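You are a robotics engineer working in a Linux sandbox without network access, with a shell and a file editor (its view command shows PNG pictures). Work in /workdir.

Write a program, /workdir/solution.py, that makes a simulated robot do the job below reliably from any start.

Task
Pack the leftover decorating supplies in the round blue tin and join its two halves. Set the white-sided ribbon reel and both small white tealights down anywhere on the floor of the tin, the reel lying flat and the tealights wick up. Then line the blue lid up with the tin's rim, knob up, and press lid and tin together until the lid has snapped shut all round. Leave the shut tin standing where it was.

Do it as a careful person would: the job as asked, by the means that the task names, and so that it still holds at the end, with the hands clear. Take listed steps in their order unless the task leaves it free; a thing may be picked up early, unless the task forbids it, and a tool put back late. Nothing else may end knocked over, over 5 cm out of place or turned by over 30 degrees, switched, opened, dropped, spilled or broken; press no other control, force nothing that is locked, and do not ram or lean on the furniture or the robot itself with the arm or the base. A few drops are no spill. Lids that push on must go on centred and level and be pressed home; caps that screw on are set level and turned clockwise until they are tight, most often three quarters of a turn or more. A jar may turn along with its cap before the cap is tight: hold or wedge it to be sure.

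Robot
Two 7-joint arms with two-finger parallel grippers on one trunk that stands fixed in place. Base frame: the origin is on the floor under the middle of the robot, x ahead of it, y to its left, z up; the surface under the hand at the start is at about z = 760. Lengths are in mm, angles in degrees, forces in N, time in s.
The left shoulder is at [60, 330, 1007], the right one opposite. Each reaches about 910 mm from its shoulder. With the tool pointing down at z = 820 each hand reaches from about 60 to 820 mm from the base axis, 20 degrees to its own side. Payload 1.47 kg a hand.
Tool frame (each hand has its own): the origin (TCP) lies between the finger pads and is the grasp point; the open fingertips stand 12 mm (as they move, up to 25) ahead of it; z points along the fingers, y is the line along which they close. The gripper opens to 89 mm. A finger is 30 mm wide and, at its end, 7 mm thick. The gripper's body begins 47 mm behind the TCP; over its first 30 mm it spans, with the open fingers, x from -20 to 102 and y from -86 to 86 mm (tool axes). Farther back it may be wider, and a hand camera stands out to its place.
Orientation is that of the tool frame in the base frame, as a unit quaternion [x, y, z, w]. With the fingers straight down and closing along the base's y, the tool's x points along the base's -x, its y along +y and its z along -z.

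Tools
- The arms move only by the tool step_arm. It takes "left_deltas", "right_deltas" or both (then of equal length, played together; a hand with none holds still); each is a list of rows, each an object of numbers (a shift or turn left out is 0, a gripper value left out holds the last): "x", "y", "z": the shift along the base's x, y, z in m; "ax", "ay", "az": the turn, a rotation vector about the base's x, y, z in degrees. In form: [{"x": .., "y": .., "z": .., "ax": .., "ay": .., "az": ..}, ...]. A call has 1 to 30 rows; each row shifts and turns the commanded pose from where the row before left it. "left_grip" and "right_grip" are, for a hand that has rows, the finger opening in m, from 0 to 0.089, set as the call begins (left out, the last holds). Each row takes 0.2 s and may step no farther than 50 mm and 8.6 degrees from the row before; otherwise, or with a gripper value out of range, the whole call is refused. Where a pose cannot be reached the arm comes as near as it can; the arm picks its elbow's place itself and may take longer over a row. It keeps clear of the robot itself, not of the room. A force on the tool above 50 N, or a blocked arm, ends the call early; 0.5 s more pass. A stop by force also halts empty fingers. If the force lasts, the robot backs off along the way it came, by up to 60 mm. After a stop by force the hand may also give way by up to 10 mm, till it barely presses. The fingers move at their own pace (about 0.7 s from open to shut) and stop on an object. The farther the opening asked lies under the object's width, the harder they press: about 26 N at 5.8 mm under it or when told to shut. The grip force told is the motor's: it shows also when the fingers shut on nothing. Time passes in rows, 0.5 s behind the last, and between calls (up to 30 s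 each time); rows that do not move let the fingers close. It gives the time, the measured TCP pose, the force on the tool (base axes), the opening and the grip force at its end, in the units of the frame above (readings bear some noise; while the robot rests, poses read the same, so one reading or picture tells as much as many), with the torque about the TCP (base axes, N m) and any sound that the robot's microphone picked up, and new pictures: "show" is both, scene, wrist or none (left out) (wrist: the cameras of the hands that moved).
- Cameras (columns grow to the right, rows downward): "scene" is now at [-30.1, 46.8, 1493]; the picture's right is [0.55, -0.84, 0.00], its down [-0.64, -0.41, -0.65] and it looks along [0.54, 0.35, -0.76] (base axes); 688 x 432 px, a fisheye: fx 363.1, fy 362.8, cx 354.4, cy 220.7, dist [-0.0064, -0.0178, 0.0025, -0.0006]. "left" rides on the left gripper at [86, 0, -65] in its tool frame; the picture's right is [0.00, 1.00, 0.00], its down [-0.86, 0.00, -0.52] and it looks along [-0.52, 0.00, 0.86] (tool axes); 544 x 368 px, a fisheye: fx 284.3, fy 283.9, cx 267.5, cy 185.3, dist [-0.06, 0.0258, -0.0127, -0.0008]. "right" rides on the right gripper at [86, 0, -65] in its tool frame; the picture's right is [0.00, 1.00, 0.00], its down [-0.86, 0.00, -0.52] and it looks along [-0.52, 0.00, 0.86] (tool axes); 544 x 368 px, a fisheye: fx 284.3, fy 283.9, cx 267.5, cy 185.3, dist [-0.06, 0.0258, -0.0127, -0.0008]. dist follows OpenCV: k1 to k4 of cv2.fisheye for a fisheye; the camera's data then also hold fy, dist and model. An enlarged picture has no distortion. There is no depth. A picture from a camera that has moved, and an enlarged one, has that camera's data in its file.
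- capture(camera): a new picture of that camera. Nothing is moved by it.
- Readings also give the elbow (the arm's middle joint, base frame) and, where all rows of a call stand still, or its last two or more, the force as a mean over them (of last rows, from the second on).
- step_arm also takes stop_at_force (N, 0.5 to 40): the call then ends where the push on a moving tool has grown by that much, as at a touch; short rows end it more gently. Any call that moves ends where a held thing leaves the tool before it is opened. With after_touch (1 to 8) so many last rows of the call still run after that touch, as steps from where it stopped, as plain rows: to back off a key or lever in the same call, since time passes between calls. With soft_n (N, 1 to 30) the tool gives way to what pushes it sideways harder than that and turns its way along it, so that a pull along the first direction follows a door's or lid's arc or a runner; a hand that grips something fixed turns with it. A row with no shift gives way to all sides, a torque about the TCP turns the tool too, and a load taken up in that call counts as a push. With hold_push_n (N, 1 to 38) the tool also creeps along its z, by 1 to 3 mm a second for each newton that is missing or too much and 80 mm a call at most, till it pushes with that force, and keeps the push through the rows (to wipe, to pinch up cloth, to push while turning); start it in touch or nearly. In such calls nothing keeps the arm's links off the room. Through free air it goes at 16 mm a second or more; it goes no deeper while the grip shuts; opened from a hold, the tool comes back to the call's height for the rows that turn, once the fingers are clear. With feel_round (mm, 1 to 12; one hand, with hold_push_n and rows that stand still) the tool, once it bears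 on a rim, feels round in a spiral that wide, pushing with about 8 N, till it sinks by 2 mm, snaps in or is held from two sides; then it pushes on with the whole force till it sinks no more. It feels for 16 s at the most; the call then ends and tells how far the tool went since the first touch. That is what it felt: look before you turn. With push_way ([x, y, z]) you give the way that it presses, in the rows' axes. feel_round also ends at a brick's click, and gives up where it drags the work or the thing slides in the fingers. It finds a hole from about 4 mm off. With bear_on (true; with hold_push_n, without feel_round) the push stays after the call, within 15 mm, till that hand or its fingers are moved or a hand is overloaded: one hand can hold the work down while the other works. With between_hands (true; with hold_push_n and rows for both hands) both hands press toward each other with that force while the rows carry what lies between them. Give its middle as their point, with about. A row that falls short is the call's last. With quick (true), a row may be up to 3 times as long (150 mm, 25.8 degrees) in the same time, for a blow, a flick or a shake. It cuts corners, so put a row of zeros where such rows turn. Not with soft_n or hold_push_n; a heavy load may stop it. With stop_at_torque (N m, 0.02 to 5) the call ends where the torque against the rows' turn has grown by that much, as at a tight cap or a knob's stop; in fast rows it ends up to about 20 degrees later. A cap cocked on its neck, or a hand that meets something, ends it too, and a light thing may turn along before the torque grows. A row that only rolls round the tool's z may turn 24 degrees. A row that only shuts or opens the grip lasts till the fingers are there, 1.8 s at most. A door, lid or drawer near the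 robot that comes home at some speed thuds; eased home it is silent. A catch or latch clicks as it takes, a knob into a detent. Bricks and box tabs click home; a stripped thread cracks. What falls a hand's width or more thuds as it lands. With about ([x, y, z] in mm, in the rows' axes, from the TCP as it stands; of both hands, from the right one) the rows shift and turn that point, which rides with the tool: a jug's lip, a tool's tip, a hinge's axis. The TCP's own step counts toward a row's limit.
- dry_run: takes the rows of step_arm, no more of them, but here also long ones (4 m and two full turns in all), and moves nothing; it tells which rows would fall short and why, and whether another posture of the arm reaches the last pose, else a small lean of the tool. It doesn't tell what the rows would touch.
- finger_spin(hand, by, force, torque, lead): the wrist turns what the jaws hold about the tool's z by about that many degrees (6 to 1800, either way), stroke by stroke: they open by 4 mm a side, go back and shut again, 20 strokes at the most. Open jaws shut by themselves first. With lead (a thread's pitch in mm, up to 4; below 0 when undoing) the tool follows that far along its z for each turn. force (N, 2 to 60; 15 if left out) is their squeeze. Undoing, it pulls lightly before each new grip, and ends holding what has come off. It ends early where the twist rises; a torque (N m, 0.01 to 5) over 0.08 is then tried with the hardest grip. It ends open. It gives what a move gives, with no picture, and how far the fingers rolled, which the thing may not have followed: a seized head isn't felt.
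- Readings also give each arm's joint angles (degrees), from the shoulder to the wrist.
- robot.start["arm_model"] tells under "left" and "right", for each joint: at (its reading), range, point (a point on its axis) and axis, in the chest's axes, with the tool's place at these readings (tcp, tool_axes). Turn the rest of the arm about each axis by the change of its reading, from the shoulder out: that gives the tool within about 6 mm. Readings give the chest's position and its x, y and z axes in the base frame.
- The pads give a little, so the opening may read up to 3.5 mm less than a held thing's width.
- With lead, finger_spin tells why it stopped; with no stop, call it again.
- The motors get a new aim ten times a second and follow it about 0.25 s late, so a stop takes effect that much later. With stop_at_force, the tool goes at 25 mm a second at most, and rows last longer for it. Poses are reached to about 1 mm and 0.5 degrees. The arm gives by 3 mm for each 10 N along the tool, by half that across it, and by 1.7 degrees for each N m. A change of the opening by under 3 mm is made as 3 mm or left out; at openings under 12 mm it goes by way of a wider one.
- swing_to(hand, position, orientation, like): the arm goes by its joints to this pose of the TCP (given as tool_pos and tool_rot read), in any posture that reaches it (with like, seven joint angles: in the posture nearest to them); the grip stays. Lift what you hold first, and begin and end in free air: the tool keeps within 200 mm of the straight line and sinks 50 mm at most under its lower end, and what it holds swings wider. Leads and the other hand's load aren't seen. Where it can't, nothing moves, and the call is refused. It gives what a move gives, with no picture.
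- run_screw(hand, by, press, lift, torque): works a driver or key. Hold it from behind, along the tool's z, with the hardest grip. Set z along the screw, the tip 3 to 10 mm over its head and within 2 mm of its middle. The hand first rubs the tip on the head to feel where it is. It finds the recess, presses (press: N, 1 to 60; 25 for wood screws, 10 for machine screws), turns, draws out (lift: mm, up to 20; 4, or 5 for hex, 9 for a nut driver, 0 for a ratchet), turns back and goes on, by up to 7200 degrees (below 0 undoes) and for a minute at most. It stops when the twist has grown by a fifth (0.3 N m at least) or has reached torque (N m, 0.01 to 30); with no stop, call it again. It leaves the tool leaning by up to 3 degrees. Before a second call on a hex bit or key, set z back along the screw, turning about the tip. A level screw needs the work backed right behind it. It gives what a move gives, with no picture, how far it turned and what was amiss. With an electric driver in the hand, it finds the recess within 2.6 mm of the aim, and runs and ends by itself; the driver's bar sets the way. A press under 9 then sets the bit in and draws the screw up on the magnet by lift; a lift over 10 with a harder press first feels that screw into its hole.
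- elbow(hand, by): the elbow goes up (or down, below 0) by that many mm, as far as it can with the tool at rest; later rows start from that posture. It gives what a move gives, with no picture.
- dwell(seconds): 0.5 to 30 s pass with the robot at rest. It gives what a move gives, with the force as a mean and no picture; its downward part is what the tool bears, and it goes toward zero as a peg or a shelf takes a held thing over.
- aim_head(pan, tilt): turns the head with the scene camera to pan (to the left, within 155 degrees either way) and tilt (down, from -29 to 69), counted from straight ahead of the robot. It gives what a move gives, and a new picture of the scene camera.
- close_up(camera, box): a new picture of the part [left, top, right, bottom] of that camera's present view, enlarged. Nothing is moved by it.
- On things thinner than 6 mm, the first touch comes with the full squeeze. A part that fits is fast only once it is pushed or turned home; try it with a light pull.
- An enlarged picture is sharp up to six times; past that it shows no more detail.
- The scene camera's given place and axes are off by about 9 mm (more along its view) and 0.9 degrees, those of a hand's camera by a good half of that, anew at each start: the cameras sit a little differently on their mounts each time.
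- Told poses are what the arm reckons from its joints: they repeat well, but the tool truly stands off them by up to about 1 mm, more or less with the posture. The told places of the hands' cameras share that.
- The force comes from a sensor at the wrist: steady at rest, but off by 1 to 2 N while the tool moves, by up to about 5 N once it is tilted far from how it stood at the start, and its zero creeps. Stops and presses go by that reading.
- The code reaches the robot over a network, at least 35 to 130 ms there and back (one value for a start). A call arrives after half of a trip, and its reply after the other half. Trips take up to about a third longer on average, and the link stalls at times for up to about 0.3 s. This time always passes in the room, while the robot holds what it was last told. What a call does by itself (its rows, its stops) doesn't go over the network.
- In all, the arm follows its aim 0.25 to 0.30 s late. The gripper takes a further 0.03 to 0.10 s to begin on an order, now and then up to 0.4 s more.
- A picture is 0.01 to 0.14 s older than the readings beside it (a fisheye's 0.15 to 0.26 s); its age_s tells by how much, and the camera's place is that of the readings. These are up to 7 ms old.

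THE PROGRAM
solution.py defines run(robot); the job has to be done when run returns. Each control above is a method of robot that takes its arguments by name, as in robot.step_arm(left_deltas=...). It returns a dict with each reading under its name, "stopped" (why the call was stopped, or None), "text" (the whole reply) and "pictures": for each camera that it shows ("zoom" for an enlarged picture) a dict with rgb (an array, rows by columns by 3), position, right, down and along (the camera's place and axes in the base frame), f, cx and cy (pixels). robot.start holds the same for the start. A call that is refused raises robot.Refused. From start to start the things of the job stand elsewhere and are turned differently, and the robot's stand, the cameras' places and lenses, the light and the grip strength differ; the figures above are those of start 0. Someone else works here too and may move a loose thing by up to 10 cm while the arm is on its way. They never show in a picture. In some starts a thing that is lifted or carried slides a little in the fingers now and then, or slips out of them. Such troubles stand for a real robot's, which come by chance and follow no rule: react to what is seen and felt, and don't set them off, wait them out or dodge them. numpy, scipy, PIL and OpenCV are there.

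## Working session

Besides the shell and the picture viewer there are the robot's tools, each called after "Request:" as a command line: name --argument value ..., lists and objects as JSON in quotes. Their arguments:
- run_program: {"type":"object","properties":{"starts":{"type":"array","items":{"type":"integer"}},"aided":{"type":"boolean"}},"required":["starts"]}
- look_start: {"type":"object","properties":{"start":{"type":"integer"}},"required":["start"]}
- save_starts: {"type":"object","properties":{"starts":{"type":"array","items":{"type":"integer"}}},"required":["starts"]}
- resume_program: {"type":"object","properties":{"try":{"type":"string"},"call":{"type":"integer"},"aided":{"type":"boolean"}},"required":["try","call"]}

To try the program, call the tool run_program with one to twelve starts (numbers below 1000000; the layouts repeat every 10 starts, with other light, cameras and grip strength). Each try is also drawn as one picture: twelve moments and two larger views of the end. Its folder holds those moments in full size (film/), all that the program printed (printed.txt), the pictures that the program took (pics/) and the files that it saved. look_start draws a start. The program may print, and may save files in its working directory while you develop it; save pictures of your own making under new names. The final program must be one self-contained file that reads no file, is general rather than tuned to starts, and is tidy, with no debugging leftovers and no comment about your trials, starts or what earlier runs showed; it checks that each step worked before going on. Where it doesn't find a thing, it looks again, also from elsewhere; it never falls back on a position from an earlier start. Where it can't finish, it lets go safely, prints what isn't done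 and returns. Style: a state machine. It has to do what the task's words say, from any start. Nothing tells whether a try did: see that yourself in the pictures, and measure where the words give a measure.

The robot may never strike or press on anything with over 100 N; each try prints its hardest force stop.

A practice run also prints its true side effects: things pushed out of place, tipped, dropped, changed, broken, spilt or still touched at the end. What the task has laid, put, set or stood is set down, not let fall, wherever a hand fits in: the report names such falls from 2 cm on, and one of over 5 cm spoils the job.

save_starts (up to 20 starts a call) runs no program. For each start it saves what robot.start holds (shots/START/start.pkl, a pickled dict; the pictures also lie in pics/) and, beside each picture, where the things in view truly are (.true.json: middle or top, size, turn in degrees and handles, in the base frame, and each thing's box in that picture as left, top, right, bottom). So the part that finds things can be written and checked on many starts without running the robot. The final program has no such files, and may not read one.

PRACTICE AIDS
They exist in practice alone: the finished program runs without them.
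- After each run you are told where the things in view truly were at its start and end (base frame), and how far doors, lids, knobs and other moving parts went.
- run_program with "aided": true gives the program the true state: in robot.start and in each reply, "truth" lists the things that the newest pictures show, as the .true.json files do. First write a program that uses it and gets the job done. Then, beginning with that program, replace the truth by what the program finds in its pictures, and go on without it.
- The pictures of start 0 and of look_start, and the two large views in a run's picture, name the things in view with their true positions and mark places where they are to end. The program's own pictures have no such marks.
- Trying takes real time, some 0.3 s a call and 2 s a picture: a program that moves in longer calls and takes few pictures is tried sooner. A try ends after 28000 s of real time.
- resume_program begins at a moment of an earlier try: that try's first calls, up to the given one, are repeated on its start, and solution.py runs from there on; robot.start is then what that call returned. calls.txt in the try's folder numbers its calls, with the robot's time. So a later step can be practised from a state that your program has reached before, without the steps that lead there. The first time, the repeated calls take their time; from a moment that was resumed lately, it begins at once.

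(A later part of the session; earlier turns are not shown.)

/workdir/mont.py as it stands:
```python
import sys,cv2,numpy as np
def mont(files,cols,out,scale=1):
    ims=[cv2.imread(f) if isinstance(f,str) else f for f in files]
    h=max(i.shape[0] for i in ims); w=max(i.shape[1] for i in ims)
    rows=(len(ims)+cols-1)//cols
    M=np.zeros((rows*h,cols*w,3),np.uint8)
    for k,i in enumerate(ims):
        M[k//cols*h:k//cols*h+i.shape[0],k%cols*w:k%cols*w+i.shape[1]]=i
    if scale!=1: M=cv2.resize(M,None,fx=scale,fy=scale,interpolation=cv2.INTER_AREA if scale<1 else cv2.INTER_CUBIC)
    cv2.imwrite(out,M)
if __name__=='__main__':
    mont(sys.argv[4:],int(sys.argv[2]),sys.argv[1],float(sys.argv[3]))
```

View /workdir/v/a.png

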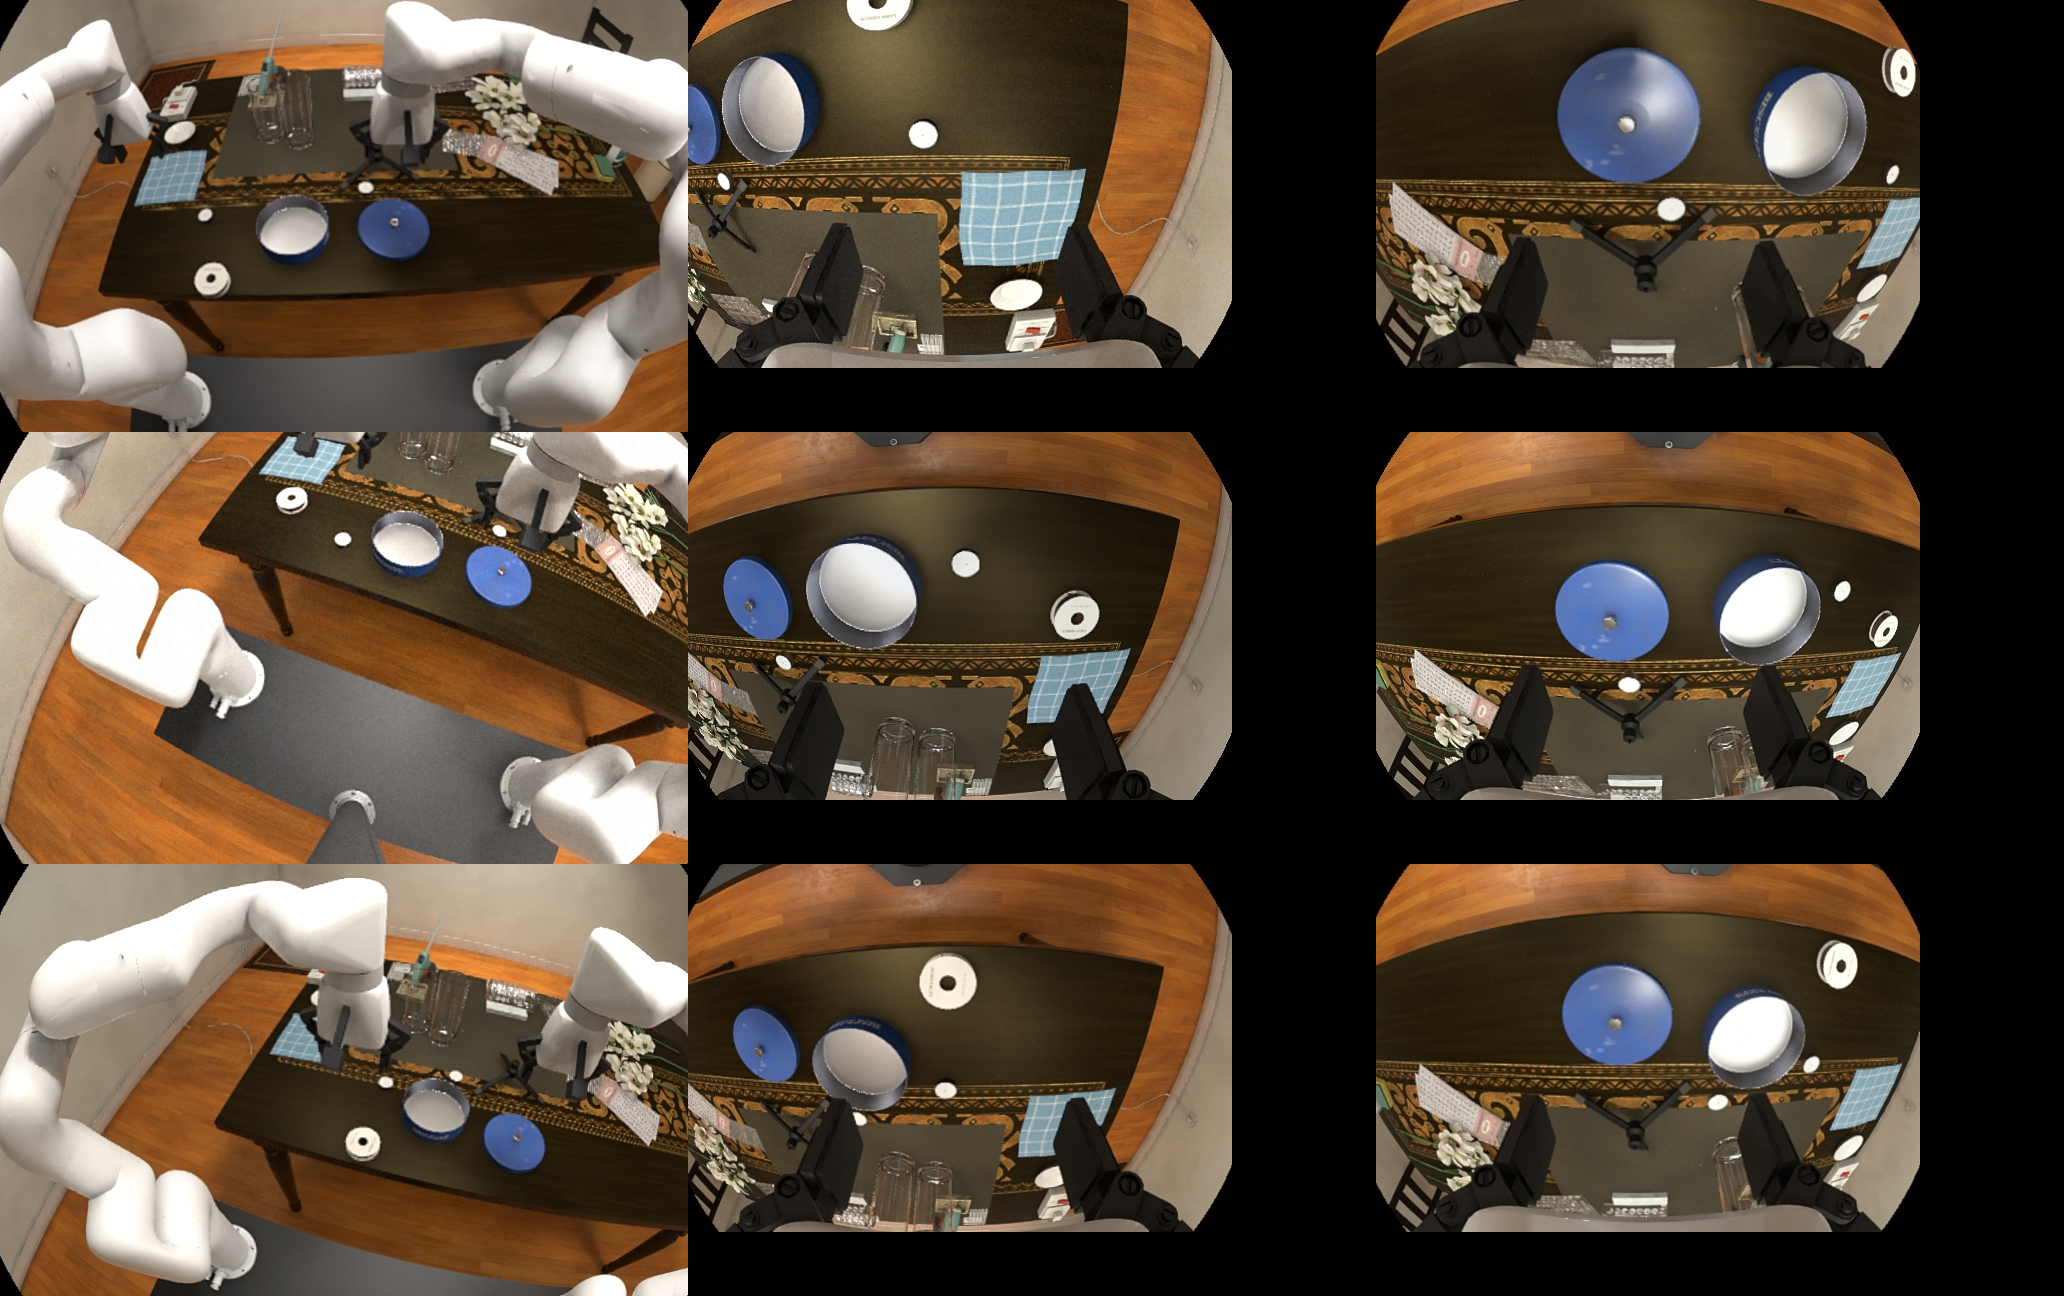

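View /workdir/v/b.png

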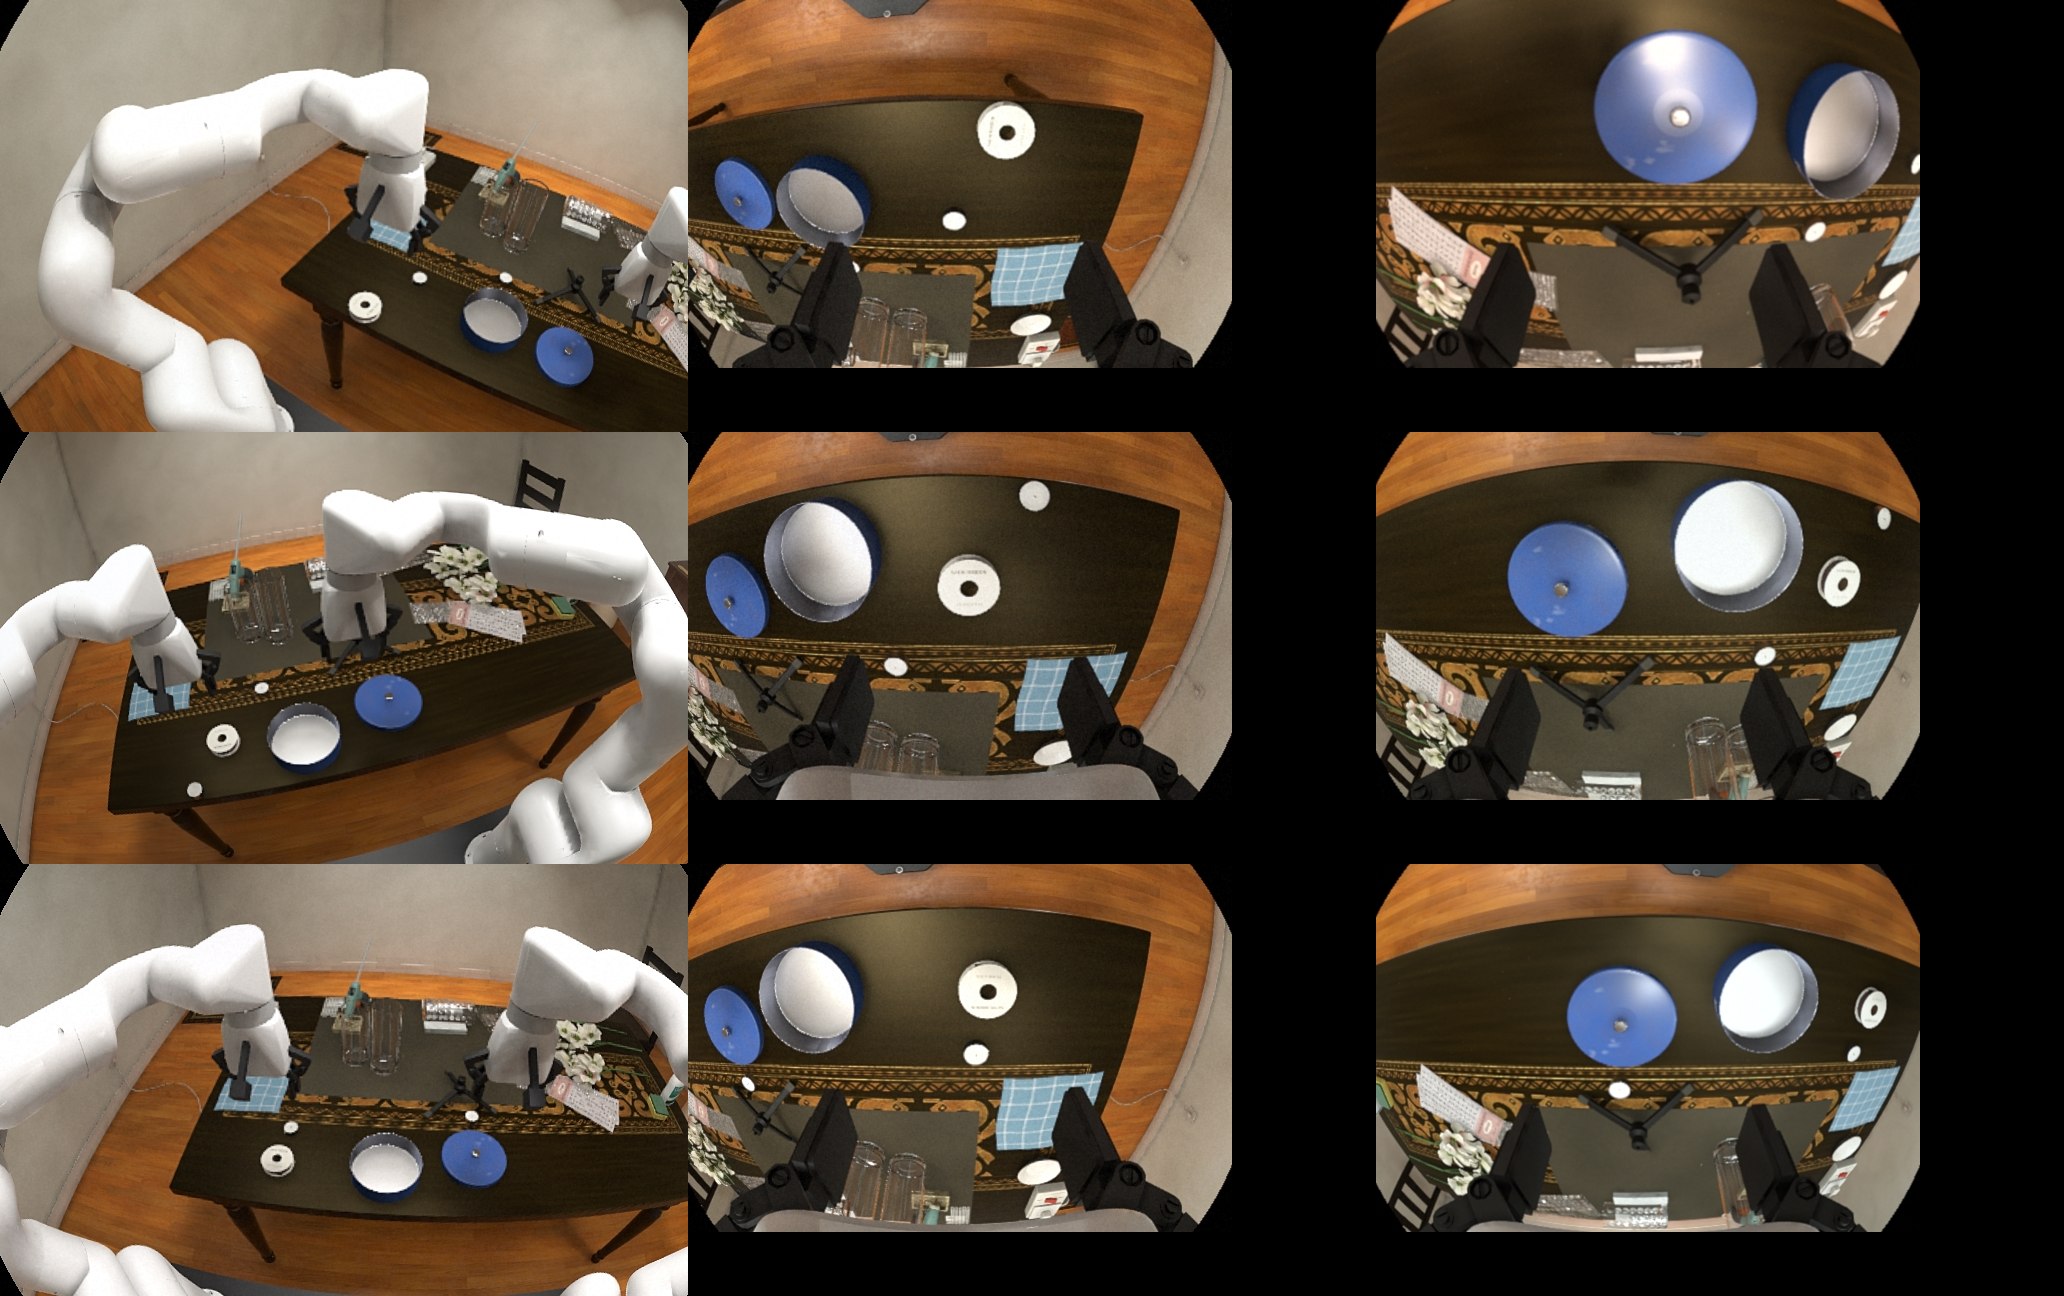

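View /workdir/v/c.png

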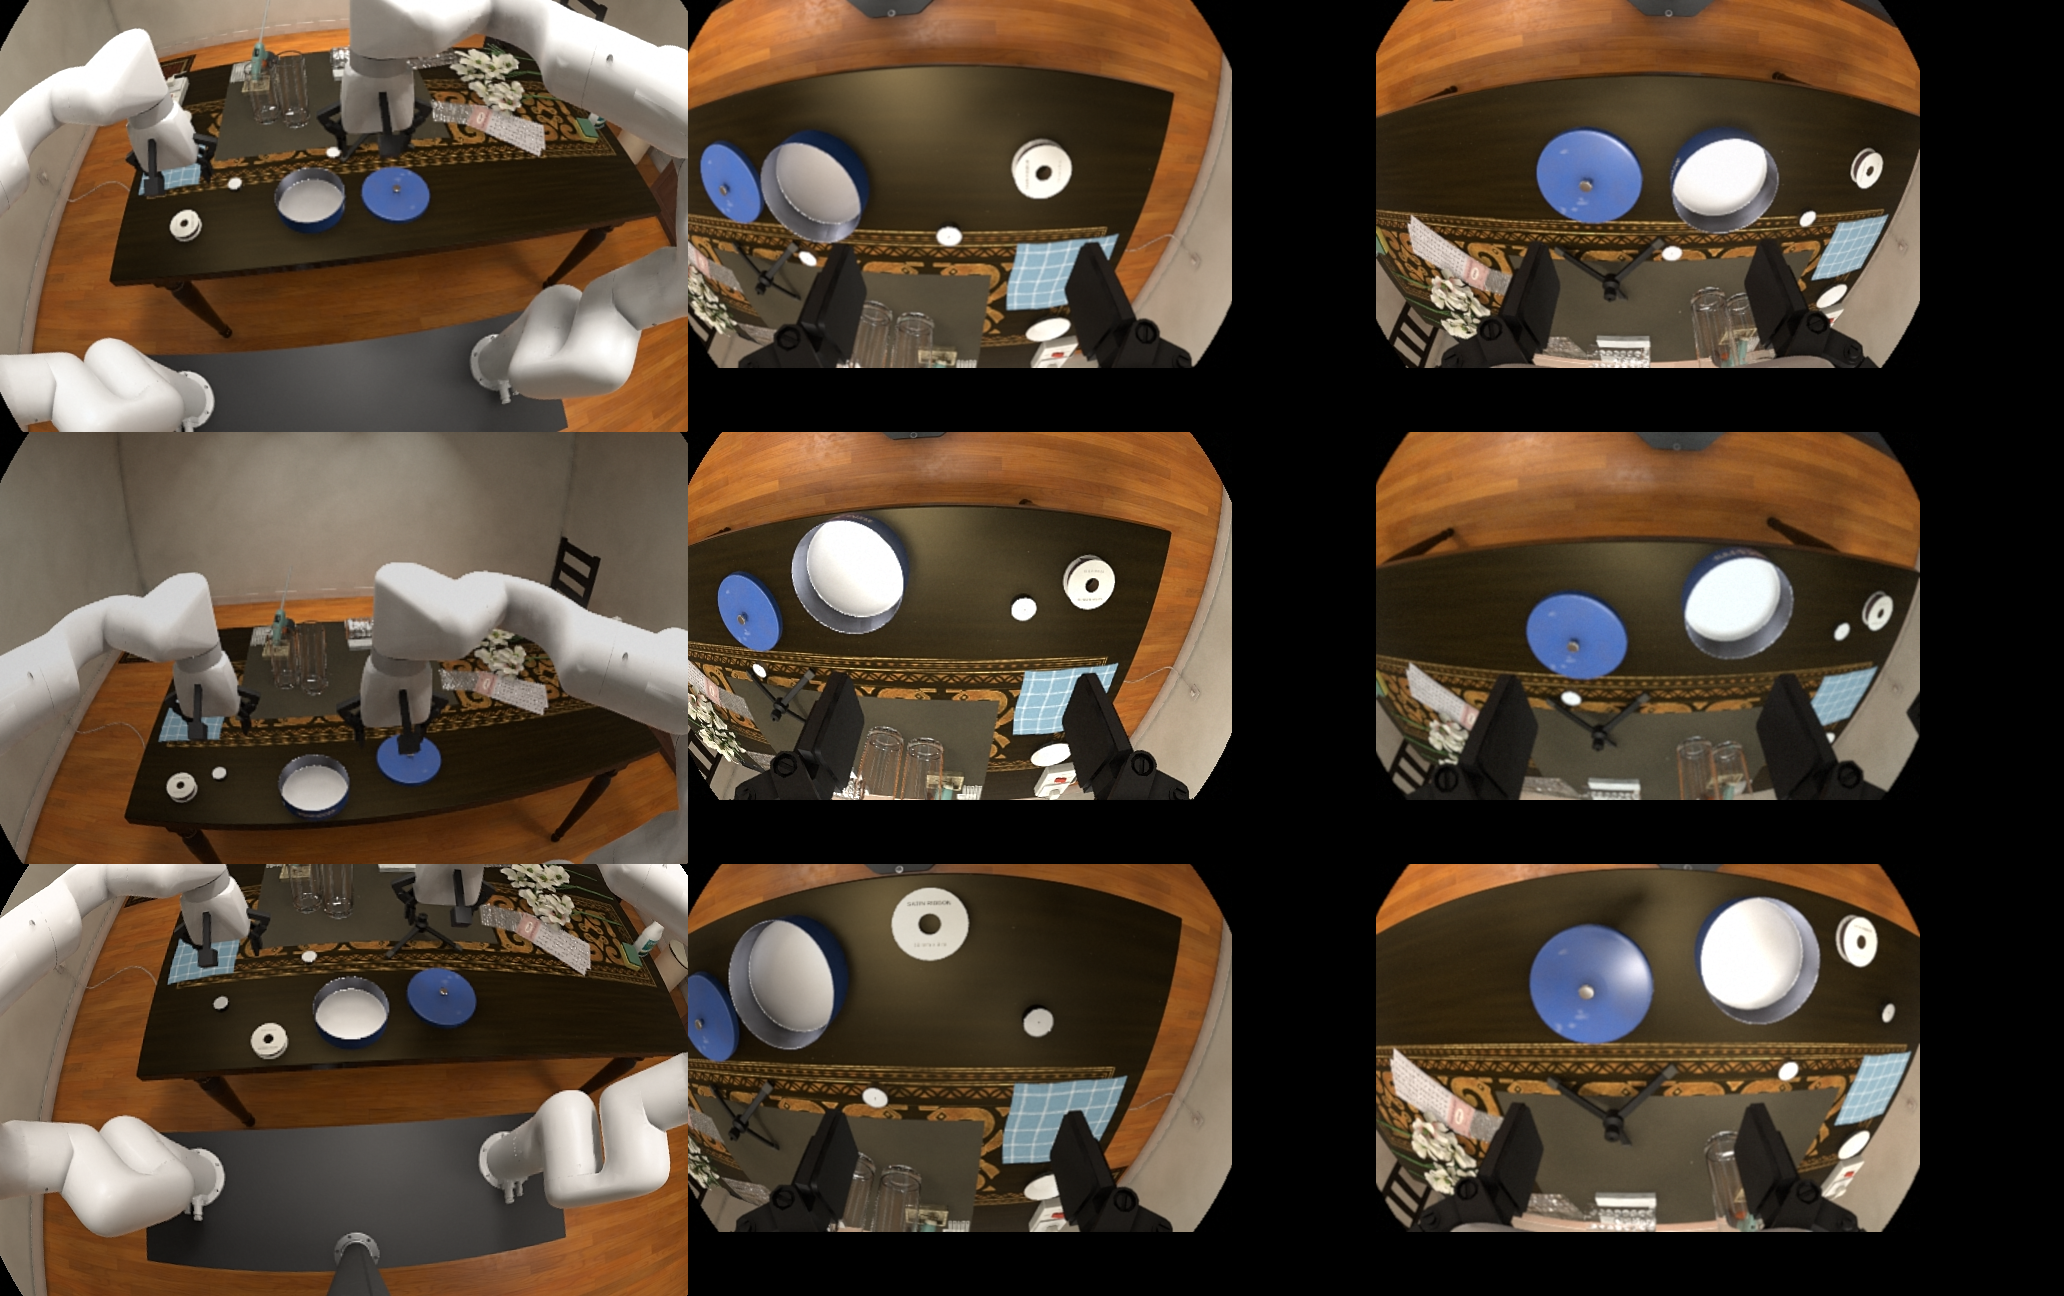

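```bash
cd /workdir; cat > lib0.py <<'E'
import numpy as np, pickle, cv2
from scipy.spatial.transform import Rotation as Rot
DOWN=Rot.from_quat([0,1,0,0])
def down(yaw): return Rot.from_euler('z',yaw,degrees=True)*DOWN
class B:
    def __init__(s,robot): s.r=robot; s.last=robot.start; s.n=0
    def pos(s,h): return np.array(s.last[h+'_tool_pos'])
    def rot(s,h): return Rot.from_quat(s.last[h+'_tool_rot'])
    def rows(s,h,p,R=None,step=30,astep=7):
        d=np.array(p,float)-s.pos(h)
        rv=np.zeros(3) if R is None else (R*s.rot(h).inv()).as_rotvec(degrees=True)
        n=int(max(1,np.ceil(np.linalg.norm(d)/step),np.ceil(np.linalg.norm(rv)/astep)))
        return [dict(x=d[0]/n/1e3,y=d[1]/n/1e3,z=d[2]/n/1e3,ax=rv[0]/n,ay=rv[1]/n,az=rv[2]/n)]*n
    def step(s,h,rows,grip=None,**k):
        if grip is not None: k[h+'_grip']=grip/1e3
        for i in range(0,len(rows),30):
            s.last=s.r.step_arm(**{h+'_deltas':rows[i:i+30]},**k)
        L=s.last
        print(f"t={L['time']} {h} pos={L[h+'_tool_pos']} rot={L[h+'_tool_rot']} F={L[h+'_ft_force']} M={L[h+'_moment']} w={L[h+'_grip_width']} gf={L[h+'_grip_force']} stop={L['stopped']}")
        return L
    def move(s,h,p,R=None,grip=None,step=30,**k): return s.step(h,s.rows(h,p,R,step),grip,**k)
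    def grip(s,h,w): return s.step(h,[{}]*4,w)
    def save(s,name,r):
        pickle.dump(dict(r),open(name+'.pkl','wb'))
        for c,p in r['pictures'].items(): cv2.imwrite(f'{name}_{c}.png',p['rgb'][...,::-1])
    def cap(s,c,name):
        r=s.r.capture(camera=c); s.save(name,r); return r
    def zoom(s,c,box,name):
        r=s.r.close_up(camera=c,box=box); s.save(name,r); return r
E
cat lib0.py > solution.py; cat >> solution.py <<'E'
def run(robot):
    b=B(robot)
    # side view of the left gripper with the right camera
    b.move('left',[450,60,1020],down(90))
    R=Rot.from_euler('x',55,degrees=True)*down(90)
    print(robot.dry_run(right_deltas=b.rows('right',[450,-160,1000],R))['text'])
    b.move('left',[450,100,1020],down(0))
    r=b.cap('scene','a'); print(r['text']); print(r.keys())
    r=b.zoom('scene',[430,230,590,370],'b'); print(r['text']); print({k:v for k,v in r['pictures']['zoom'].items() if k!='rgb'}, r['pictures']['zoom']['rgb'].shape)
    b.move('left',[450,100,1020],down(90))
    b.move('right',[450,-160,1000],R)
    b.cap('right','g89')
    b.zoom('right',[140,40,400,300],'g89z')
    b.grip('left',50); b.zoom('right',[140,40,400,300],'g50z')
    b.grip('left',0); r=b.zoom('right',[140,40,400,300],'g0z')
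    print(b.last['text'])
    b.move('left',[450,200,1020],down(0),grip=89)
    b.move('left',[450,100,1020],down(0))
    b.zoom('right',[140,40,400,300],'gside')
    b.move('left',[361,430,860],down(0))
    b.cap('left','reel')
    b.move('left',[534,462,860],down(0))
    b.cap('left','tl')
    b.move('left',[495,60,900],down(0))
    b.cap('left','tin')
    b.move('left',[400,300,950],down(0))
    b.move('right',[460,-140,950],down(0))
    b.move('right',[460,-140,860],down(0))
    b.cap('right','lid')
    b.move('right',[560,-140,860],down(0))
    b.cap('right','lid2')
    b.move('right',[380,-140,860],down(0))
    b.cap('right','lid3')
E
```

```text
(no output)
```

Request:
run_program --starts '[0]' --aided true

```text
start 0: the program ran to its end; ended at 43 s after 30 calls; force stops 0; side effects: none; picture: runs/002_start0/film.png
truly, at the start (base frame, mm): ribbon reel middle [361.0, 430.0, 771.0], turned 94.0 degrees; craft tin top [495.0, 60.0, 764.0], turned -82.0 degrees; tealight middle [534.0, 462.0, 768.0], turned -170.0 degrees; tealight middle [598.0, -88.0, 768.0], turned -87.0 degrees; craft tin middle [495.0, 60.0, 785.0], turned -82.0 degrees; lid middle [460.0, -140.0, 777.0], turned -90.0 degrees; table tripod middle [664.0, -116.0, 827.0], turned 8.0 degrees; tripod leg middle [621.0, -59.0, 786.0], turned to -0.0 degrees (shut 0.0, open 62.0); tripod leg middle [637.0, -182.0, 786.0], turned to -0.0 degrees (shut 0.0, open 62.0); tripod leg middle [736.0, -106.0, 786.0], turned to -0.0 degrees (shut 0.0, open 62.0)
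truly, at the end (base frame, mm): ribbon reel middle [361.0, 430.0, 771.0], turned 94.0 degrees; craft tin top [495.0, 60.0, 764.0], turned -82.0 degrees; tealight middle [534.0, 462.0, 768.0], turned -170.0 degrees; tealight middle [598.0, -88.0, 768.0], turned -87.0 degrees; craft tin middle [495.0, 60.0, 785.0], turned -82.0 degrees; lid middle [460.0, -140.0, 777.0], turned -90.0 degrees; tripod leg middle [621.0, -59.0, 786.0], turned to -0.0 degrees (shut 0.0, open 62.0); tripod leg middle [637.0, -182.0, 786.0], turned to -0.0 degrees (shut 0.0, open 62.0); table tripod middle [664.0, -116.0, 827.0], turned 8.0 degrees; tripod leg middle [736.0, -106.0, 786.0], turned to -0.0 degrees (shut 0.0, open 62.0); polishing cloth middle [678.0, 483.0, 761.0], its own corners [[571.0, 580.0, 761.0], [579.0, 383.0, 761.0], [778.0, 390.0, 761.0], [770.0, 587.0, 761.0]], 100% lying open
truly, parts that move: tripod leg turns from 0 (shut) to 62 (open) degrees: -0 at the start, -0 to -0 on the way, -0 at the end; tripod leg turns from 0 (shut) to 62 (open) degrees: -0 at the start, -0 to -0 on the way, -0 at the end; tripod leg turns from 0 (shut) to 62 (open) degrees: -0 at the start, -0 to -0 on the way, -0 at the end
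0 stop=None
t=16.0 left pos=[449.8, 99.5, 1019.5] rot=[0.707, -0.707, -0.002, 0.001] F=[-0.3, 0.1, 0.3] M=[-0.02, -0.05, 0.0] w=49.9 gf=0.1 stop=None
t=18.0 left pos=[449.8, 99.5, 1019.5] rot=[0.707, -0.707, -0.002, 0.001] F=[-0.1, 0.2, 0.2] M=[-0.03, -0.02, 0.0] w=0.0 gf=19.3 stop=None
time: 18.0
left_tool_pos: [449.8, 99.5, 1019.5]
left_tool_rot: [0.707, -0.707, -0.002, 0.001]
left_ft_force: [-0.1, 0.2, 0.2]
left_mean force: [-0.13, 0.0, 0.1]
left_moment: [-0.03, -0.02, 0.0]
left_grip_width: 0.0
left_grip_force: 19.3
left_joint angles: [24.9, -4.6, 5.4, 113.4, 0.5, 71.5, -59.8]
left_elbow: [84.0, 313.9, 1303.1]
right_tool_pos: [448.6, -150.0, 1015.3]
right_tool_rot: [-0.496, 0.788, 0.258, 0.258]
right_ft_force: [0.0, 0.0, 0.1]
right_mean force: [-0.07, 0.03, 0.04]
right_moment: [-0.01, 0.0, 0.0]
right_grip_width: 88.7
right_grip_force: 0.1
right_joint angles: [115.7, -115.4, -54.6, 136.4, -76.2, 89.9, -175.2]
right_elbow: [218.9, -562.0, 909.1]
left joints allow a turn about the tool's z of: [110.0, -230.0]
chest position: [0.0, 0.0, 1006.9]
chest axes: [[1.0, 0.0, 0.0], [0.0, 1.0, 0.0], [0.0, 0.0, 1.0]]
head pan, tilt: [33.1, 49.5]
t=21.4 left pos=[450.3, 200.2, 1019.2] rot=[0.001, 1.0, -0.001, -0.002] F=[0.0, 0.3, 0.0] M=[-0.05, 0.0, 0.0] w=88.7 gf=0.0 stop=None
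t=22.8 left pos=[449.7, 99.2, 1020.5] rot=[-0.002, 1.0, 0.002, 0.003] F=[0.2, 0.4, -0.1] M=[-0.06, 0.03, -0.01] w=88.7 gf=0.0 stop=None
t=26.4 left pos=[361.3, 430.2, 860.4] rot=[0.0, 1.0, -0.002, 0.0] F=[0.1, -0.1, 0.3] M=[0.01, 0.01, 0.0] w=88.7 gf=0.0 stop=None
t=28.3 left pos=[534.3, 462.1, 859.9] rot=[-0.001, 1.0, 0.003, -0.002] F=[0.6, 0.0, -0.1] M=[0.02, 0.08, -0.01] w=88.7 gf=0.0 stop=None
t=31.9 left pos=[495.2, 60.9, 900.0] rot=[-0.001, 1.0, 0.001, 0.002] F=[0.4, 0.5, -0.1] M=[-0.06, 0.06, -0.01] w=88.7 gf=0.0 stop=None
t=34.4 left pos=[399.2, 299.4, 951.3] rot=[0.001, 1.0, -0.001, 0.001] F=[0.4, 0.0, 0.0] M=[0.0, 0.07, -0.01] w=88.7 gf=0.1 stop=None
t=37.3 right pos=[459.4, -141.0, 950.2] rot=[-0.001, 1.0, 0.0, 0.001] F=[0.3, -0.2, -0.2] M=[0.04, 0.04, -0.01] w=88.7 gf=0.1 stop=None
t=39.5 right pos=[460.1, -139.1, 860.0] rot=[-0.001, 1.0, 0.001, 0.002] F=[0.0, 0.0, -0.2] M=[0.0, 0.0, -0.01] w=88.7 gf=0.1 stop=None
t=41.1 right pos=[560.9, -140.1, 859.9] rot=[0.003, 1.0, -0.002, -0.004] F=[0.1, -0.4, -0.1] M=[0.05, 0.0, -0.01] w=88.7 gf=0.1 stop=None
t=43.3 right pos=[380.2, -140.2, 859.6] rot=[-0.001, 1.0, 0.0, 0.003] F=[0.2, -0.1, 0.1] M=[0.02, 0.02, -0.01] w=88.7 gf=0.0 stop=None
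```

```bash
cd /workdir; ls runs/002_start0 runs/002_start0/pics; head -60 runs/002_start0/printed.txt | cut -c1-600; cat runs/002_start0/calls.txt | cut -c1-200 | head -10
```

```text
runs/002_start0:
a.pkl
a_scene.png
b.pkl
b_zoom.png
calls.txt
film
film.png
g0z.pkl
g0z_zoom.png
g50z.pkl
g50z_zoom.png
g89.pkl
g89_right.png
g89z.pkl
g89z_zoom.png
gside.pkl
gside_zoom.png
lid.pkl
lid2.pkl
lid2_right.png
lid3.pkl
lid3_right.png
lid_right.png
pics
printed.txt
reel.pkl
reel_left.png
solution.py
tin.pkl
tin_left.png
tl.pkl
tl_left.png

runs/002_start0/pics:
000_left.json
000_left.png
000_right.json
000_right.png
000_scene.json
000_scene.png
005_scene.json
005_scene.png
006_zoom.json
006_zoom.png
010_right.json
010_right.png
011_zoom.json
011_zoom.png
013_zoom.json
013_zoom.png
015_zoom.json
015_zoom.png
019_zoom.json
019_zoom.png
021_left.json
021_left.png
024_left.json
024_left.png
027_left.json
027_left.png
032_right.json
032_right.png
034_right.json
034_right.png
037_right.json
037_right.png
t=3.2 left pos=[450.3, 61.2, 1018.9] rot=[-0.707, 0.708, -0.002, -0.001] F=[0.1, 2.1, -0.6] M=[-0.16, 0.02, -0.04] w=88.7 gf=0.0 stop=None
right hand would fall short: row 12, 13, 14, 15 (row 12: joint 2, 7 at its end (1 is at the shoulder); short by 4.0 mm and 6.0 degrees; another posture of the arm reaches the last pose)
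t=6.6 left pos=[449.6, 100.0, 1021.0] rot=[0.001, 1.0, -0.003, 0.002] F=[0.0, 0.0, 0.1] M=[0.0, 0.0, 0.0] w=88.7 gf=0.1 stop=None
taken
dict_keys(['stopped', 'text', 'taken', 'truth', 'pictures'])
3.07 times; it has an f, cx and cy of its own
{'position': array([ -30.1,   46.8, 1493. ]), 'right': array([ 0.5457, -0.838 ,  0.    ]), 'down': array([-0.6372, -0.415 , -0.6495]), 'along': array([ 0.5442,  0.3544, -0.7604]), 'f': 1114.3, 'cx': -235.6, 'cy': 36.7, 'age_s': 0.182} (688, 688, 3)
t=10.1 left pos=[449.8, 99.3, 1019.5] rot=[0.708, -0.706, -0.002, 0.001] F=[0.4, 0.0, 0.1] M=[-0.01, 0.05, 0.0] w=88.7 gf=0.1 stop=None
t=14.0 right pos=[448.5, -150.1, 1015.3] rot=[-0.496, 0.788, 0.258, 0.258] F=[-0.1, 0.1, 0.1] M=[-0.01, 0.0, 0.0] w=88.7 gf=0.0 stop=None
t=16.0 left pos=[449.8, 99.5, 1019.5] rot=[0.707, -0.707, -0.002, 0.001] F=[-0.3, 0.1, 0.3] M=[-0.02, -0.05, 0.0] w=49.9 gf=0.1 stop=None
t=18.0 left pos=[449.8, 99.5, 1019.5] rot=[0.707, -0.707, -0.002, 0.001] F=[-0.1, 0.2, 0.2] M=[-0.03, -0.02, 0.0] w=0.0 gf=19.3 stop=None
time: 18.0
left_tool_pos: [449.8, 99.5, 1019.5]
left_tool_rot: [0.707, -0.707, -0.002, 0.001]
left_ft_force: [-0.1, 0.2, 0.2]
left_mean force: [-0.13, 0.0, 0.1]
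left_moment: [-0.03, -0.02, 0.0]
left_grip_width: 0.0
left_grip_force: 19.3
left_joint angles: [24.9, -4.6, 5.4, 113.4, 0.5, 71.5, -59.8]
left_elbow: [84.0, 313.9, 1303.1]
right_tool_pos: [448.6, -150.0, 1015.3]
right_tool_rot: [-0.496, 0.788, 0.258, 0.258]
right_ft_force: [0.0, 0.0, 0.1]
right_mean force: [-0.07, 0.03, 0.04]
right_moment: [-0.01, 0.0, 0.0]
right_grip_width: 88.7
right_grip_force: 0.1
right_joint angles: [115.7, -115.4, -54.6, 136.4, -76.2, 89.9, -175.2]
right_elbow: [218.9, -562.0, 909.1]
left joints allow a turn about the tool's z of: [110.0, -230.0]
chest position: [0.0, 0.0, 1006.9]
chest axes: [[1.0, 0.0, 0.0], [0.0, 1.0, 0.0], [0.0, 0.0, 1.0]]
head pan, tilt: [33.1, 49.5]
t=21.4 left pos=[450.3, 200.2, 1019.2] rot=[0.001, 1.0, -0.001, -0.002] F=[0.0, 0.3, 0.0] M=[-0.05, 0.0, 0.0] w=88.7 gf=0.0 stop=None
t=22.8 left pos=[449.7, 99.2, 1020.5] rot=[-0.002, 1.0, 0.002, 0.003] F=[0.2, 0.4, -0.1] M=[-0.06, 0.03, -0.01] w=88.7 gf=0.0 stop=None
t=26.4 left pos=[361.3, 430.2, 860.4] rot=[0.0, 1.0, -0.002, 0.0] F=[0.1, -0.1, 0.3] M=[0.01, 0.01, 0.0] w=88.7 gf=0.0 stop=None
t=28.3 left pos=[534.3, 462.1, 859.9] rot=[-0.001, 1.0, 0.003, -0.002] F=[0.6, 0.0, -0.1] M=[0.02, 0.08, -0.01] w=88.7 gf=0.0 stop=None
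t=31.9 left pos=[495.2, 60.9, 900.0] rot=[-0.001, 1.0, 0.001, 0.002] F=[0.4, 0.5, -0.1] M=[-0.06, 0.06, -0.01] w=88.7 gf=0.0 stop=None
t=34.4 left pos=[399.2, 299.4, 951.3] rot=[0.001, 1.0, -0.001, 0.001] F=[0.4, 0.0, 0.0] M=[0.0, 0.07, -0.01] w=88.7 gf=0.1 stop=None
t=37.3 right pos=[459.4, -141.0, 950.2] rot=[-0.001, 1.0, 0.0, 0.001] F=[0.3, -0.2, -0.2] M=[0.04, 0.04, -0.01] w=88.7 gf=0.1 stop=None
t=39.5 right pos=[460.1, -139.1, 860.0] rot=[-0.001, 1.0, 0.001, 0.002] F=[0.0, 0.0, -0.2] M=[0.0, 0.0, -0.01] w=88.7 gf=0.1 stop=None
t=41.1 right pos=[560.9, -140.1, 859.9] rot=[0.003, 1.0, -0.002, -0.004] F=[0.1, -0.4, -0.1] M=[0.05, 0.0, -0.01] w=88.7 gf=0.1 stop=None
t=43.3 right pos=[380.2, -140.2, 859.6] rot=[-0.001, 1.0, 0.0, 0.003] F=[0.2, -0.1, 0.1] M=[0.02, 0.02, -0.01] w=88.7 gf=0.0 stop=None
1 3.2 s step_arm
2 3.3 s dry_run
3 6.6 s step_arm
4 6.7 s capture
5 6.8 s close_up
6 10.1 s step_arm
7 14.0 s step_arm
8 14.1 s capture
9 14.2 s close_up
10 16.0 s step_arm
```

```bash
cd /workdir; R=runs/002_start0; python3 mont.py v/a.png 3 1 $R/g89z_zoom.png $R/g50z_zoom.png $R/g0z_zoom.png $R/gside_zoom.png $R/b_zoom.png $R/g89_right.png;  python3 mont.py v/b.png 3 1 $R/reel_left.png $R/tl_left.png $R/tin_left.png $R/lid_right.png $R/lid2_right.png $R/lid3_right.png
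```

```text
(no output)
```

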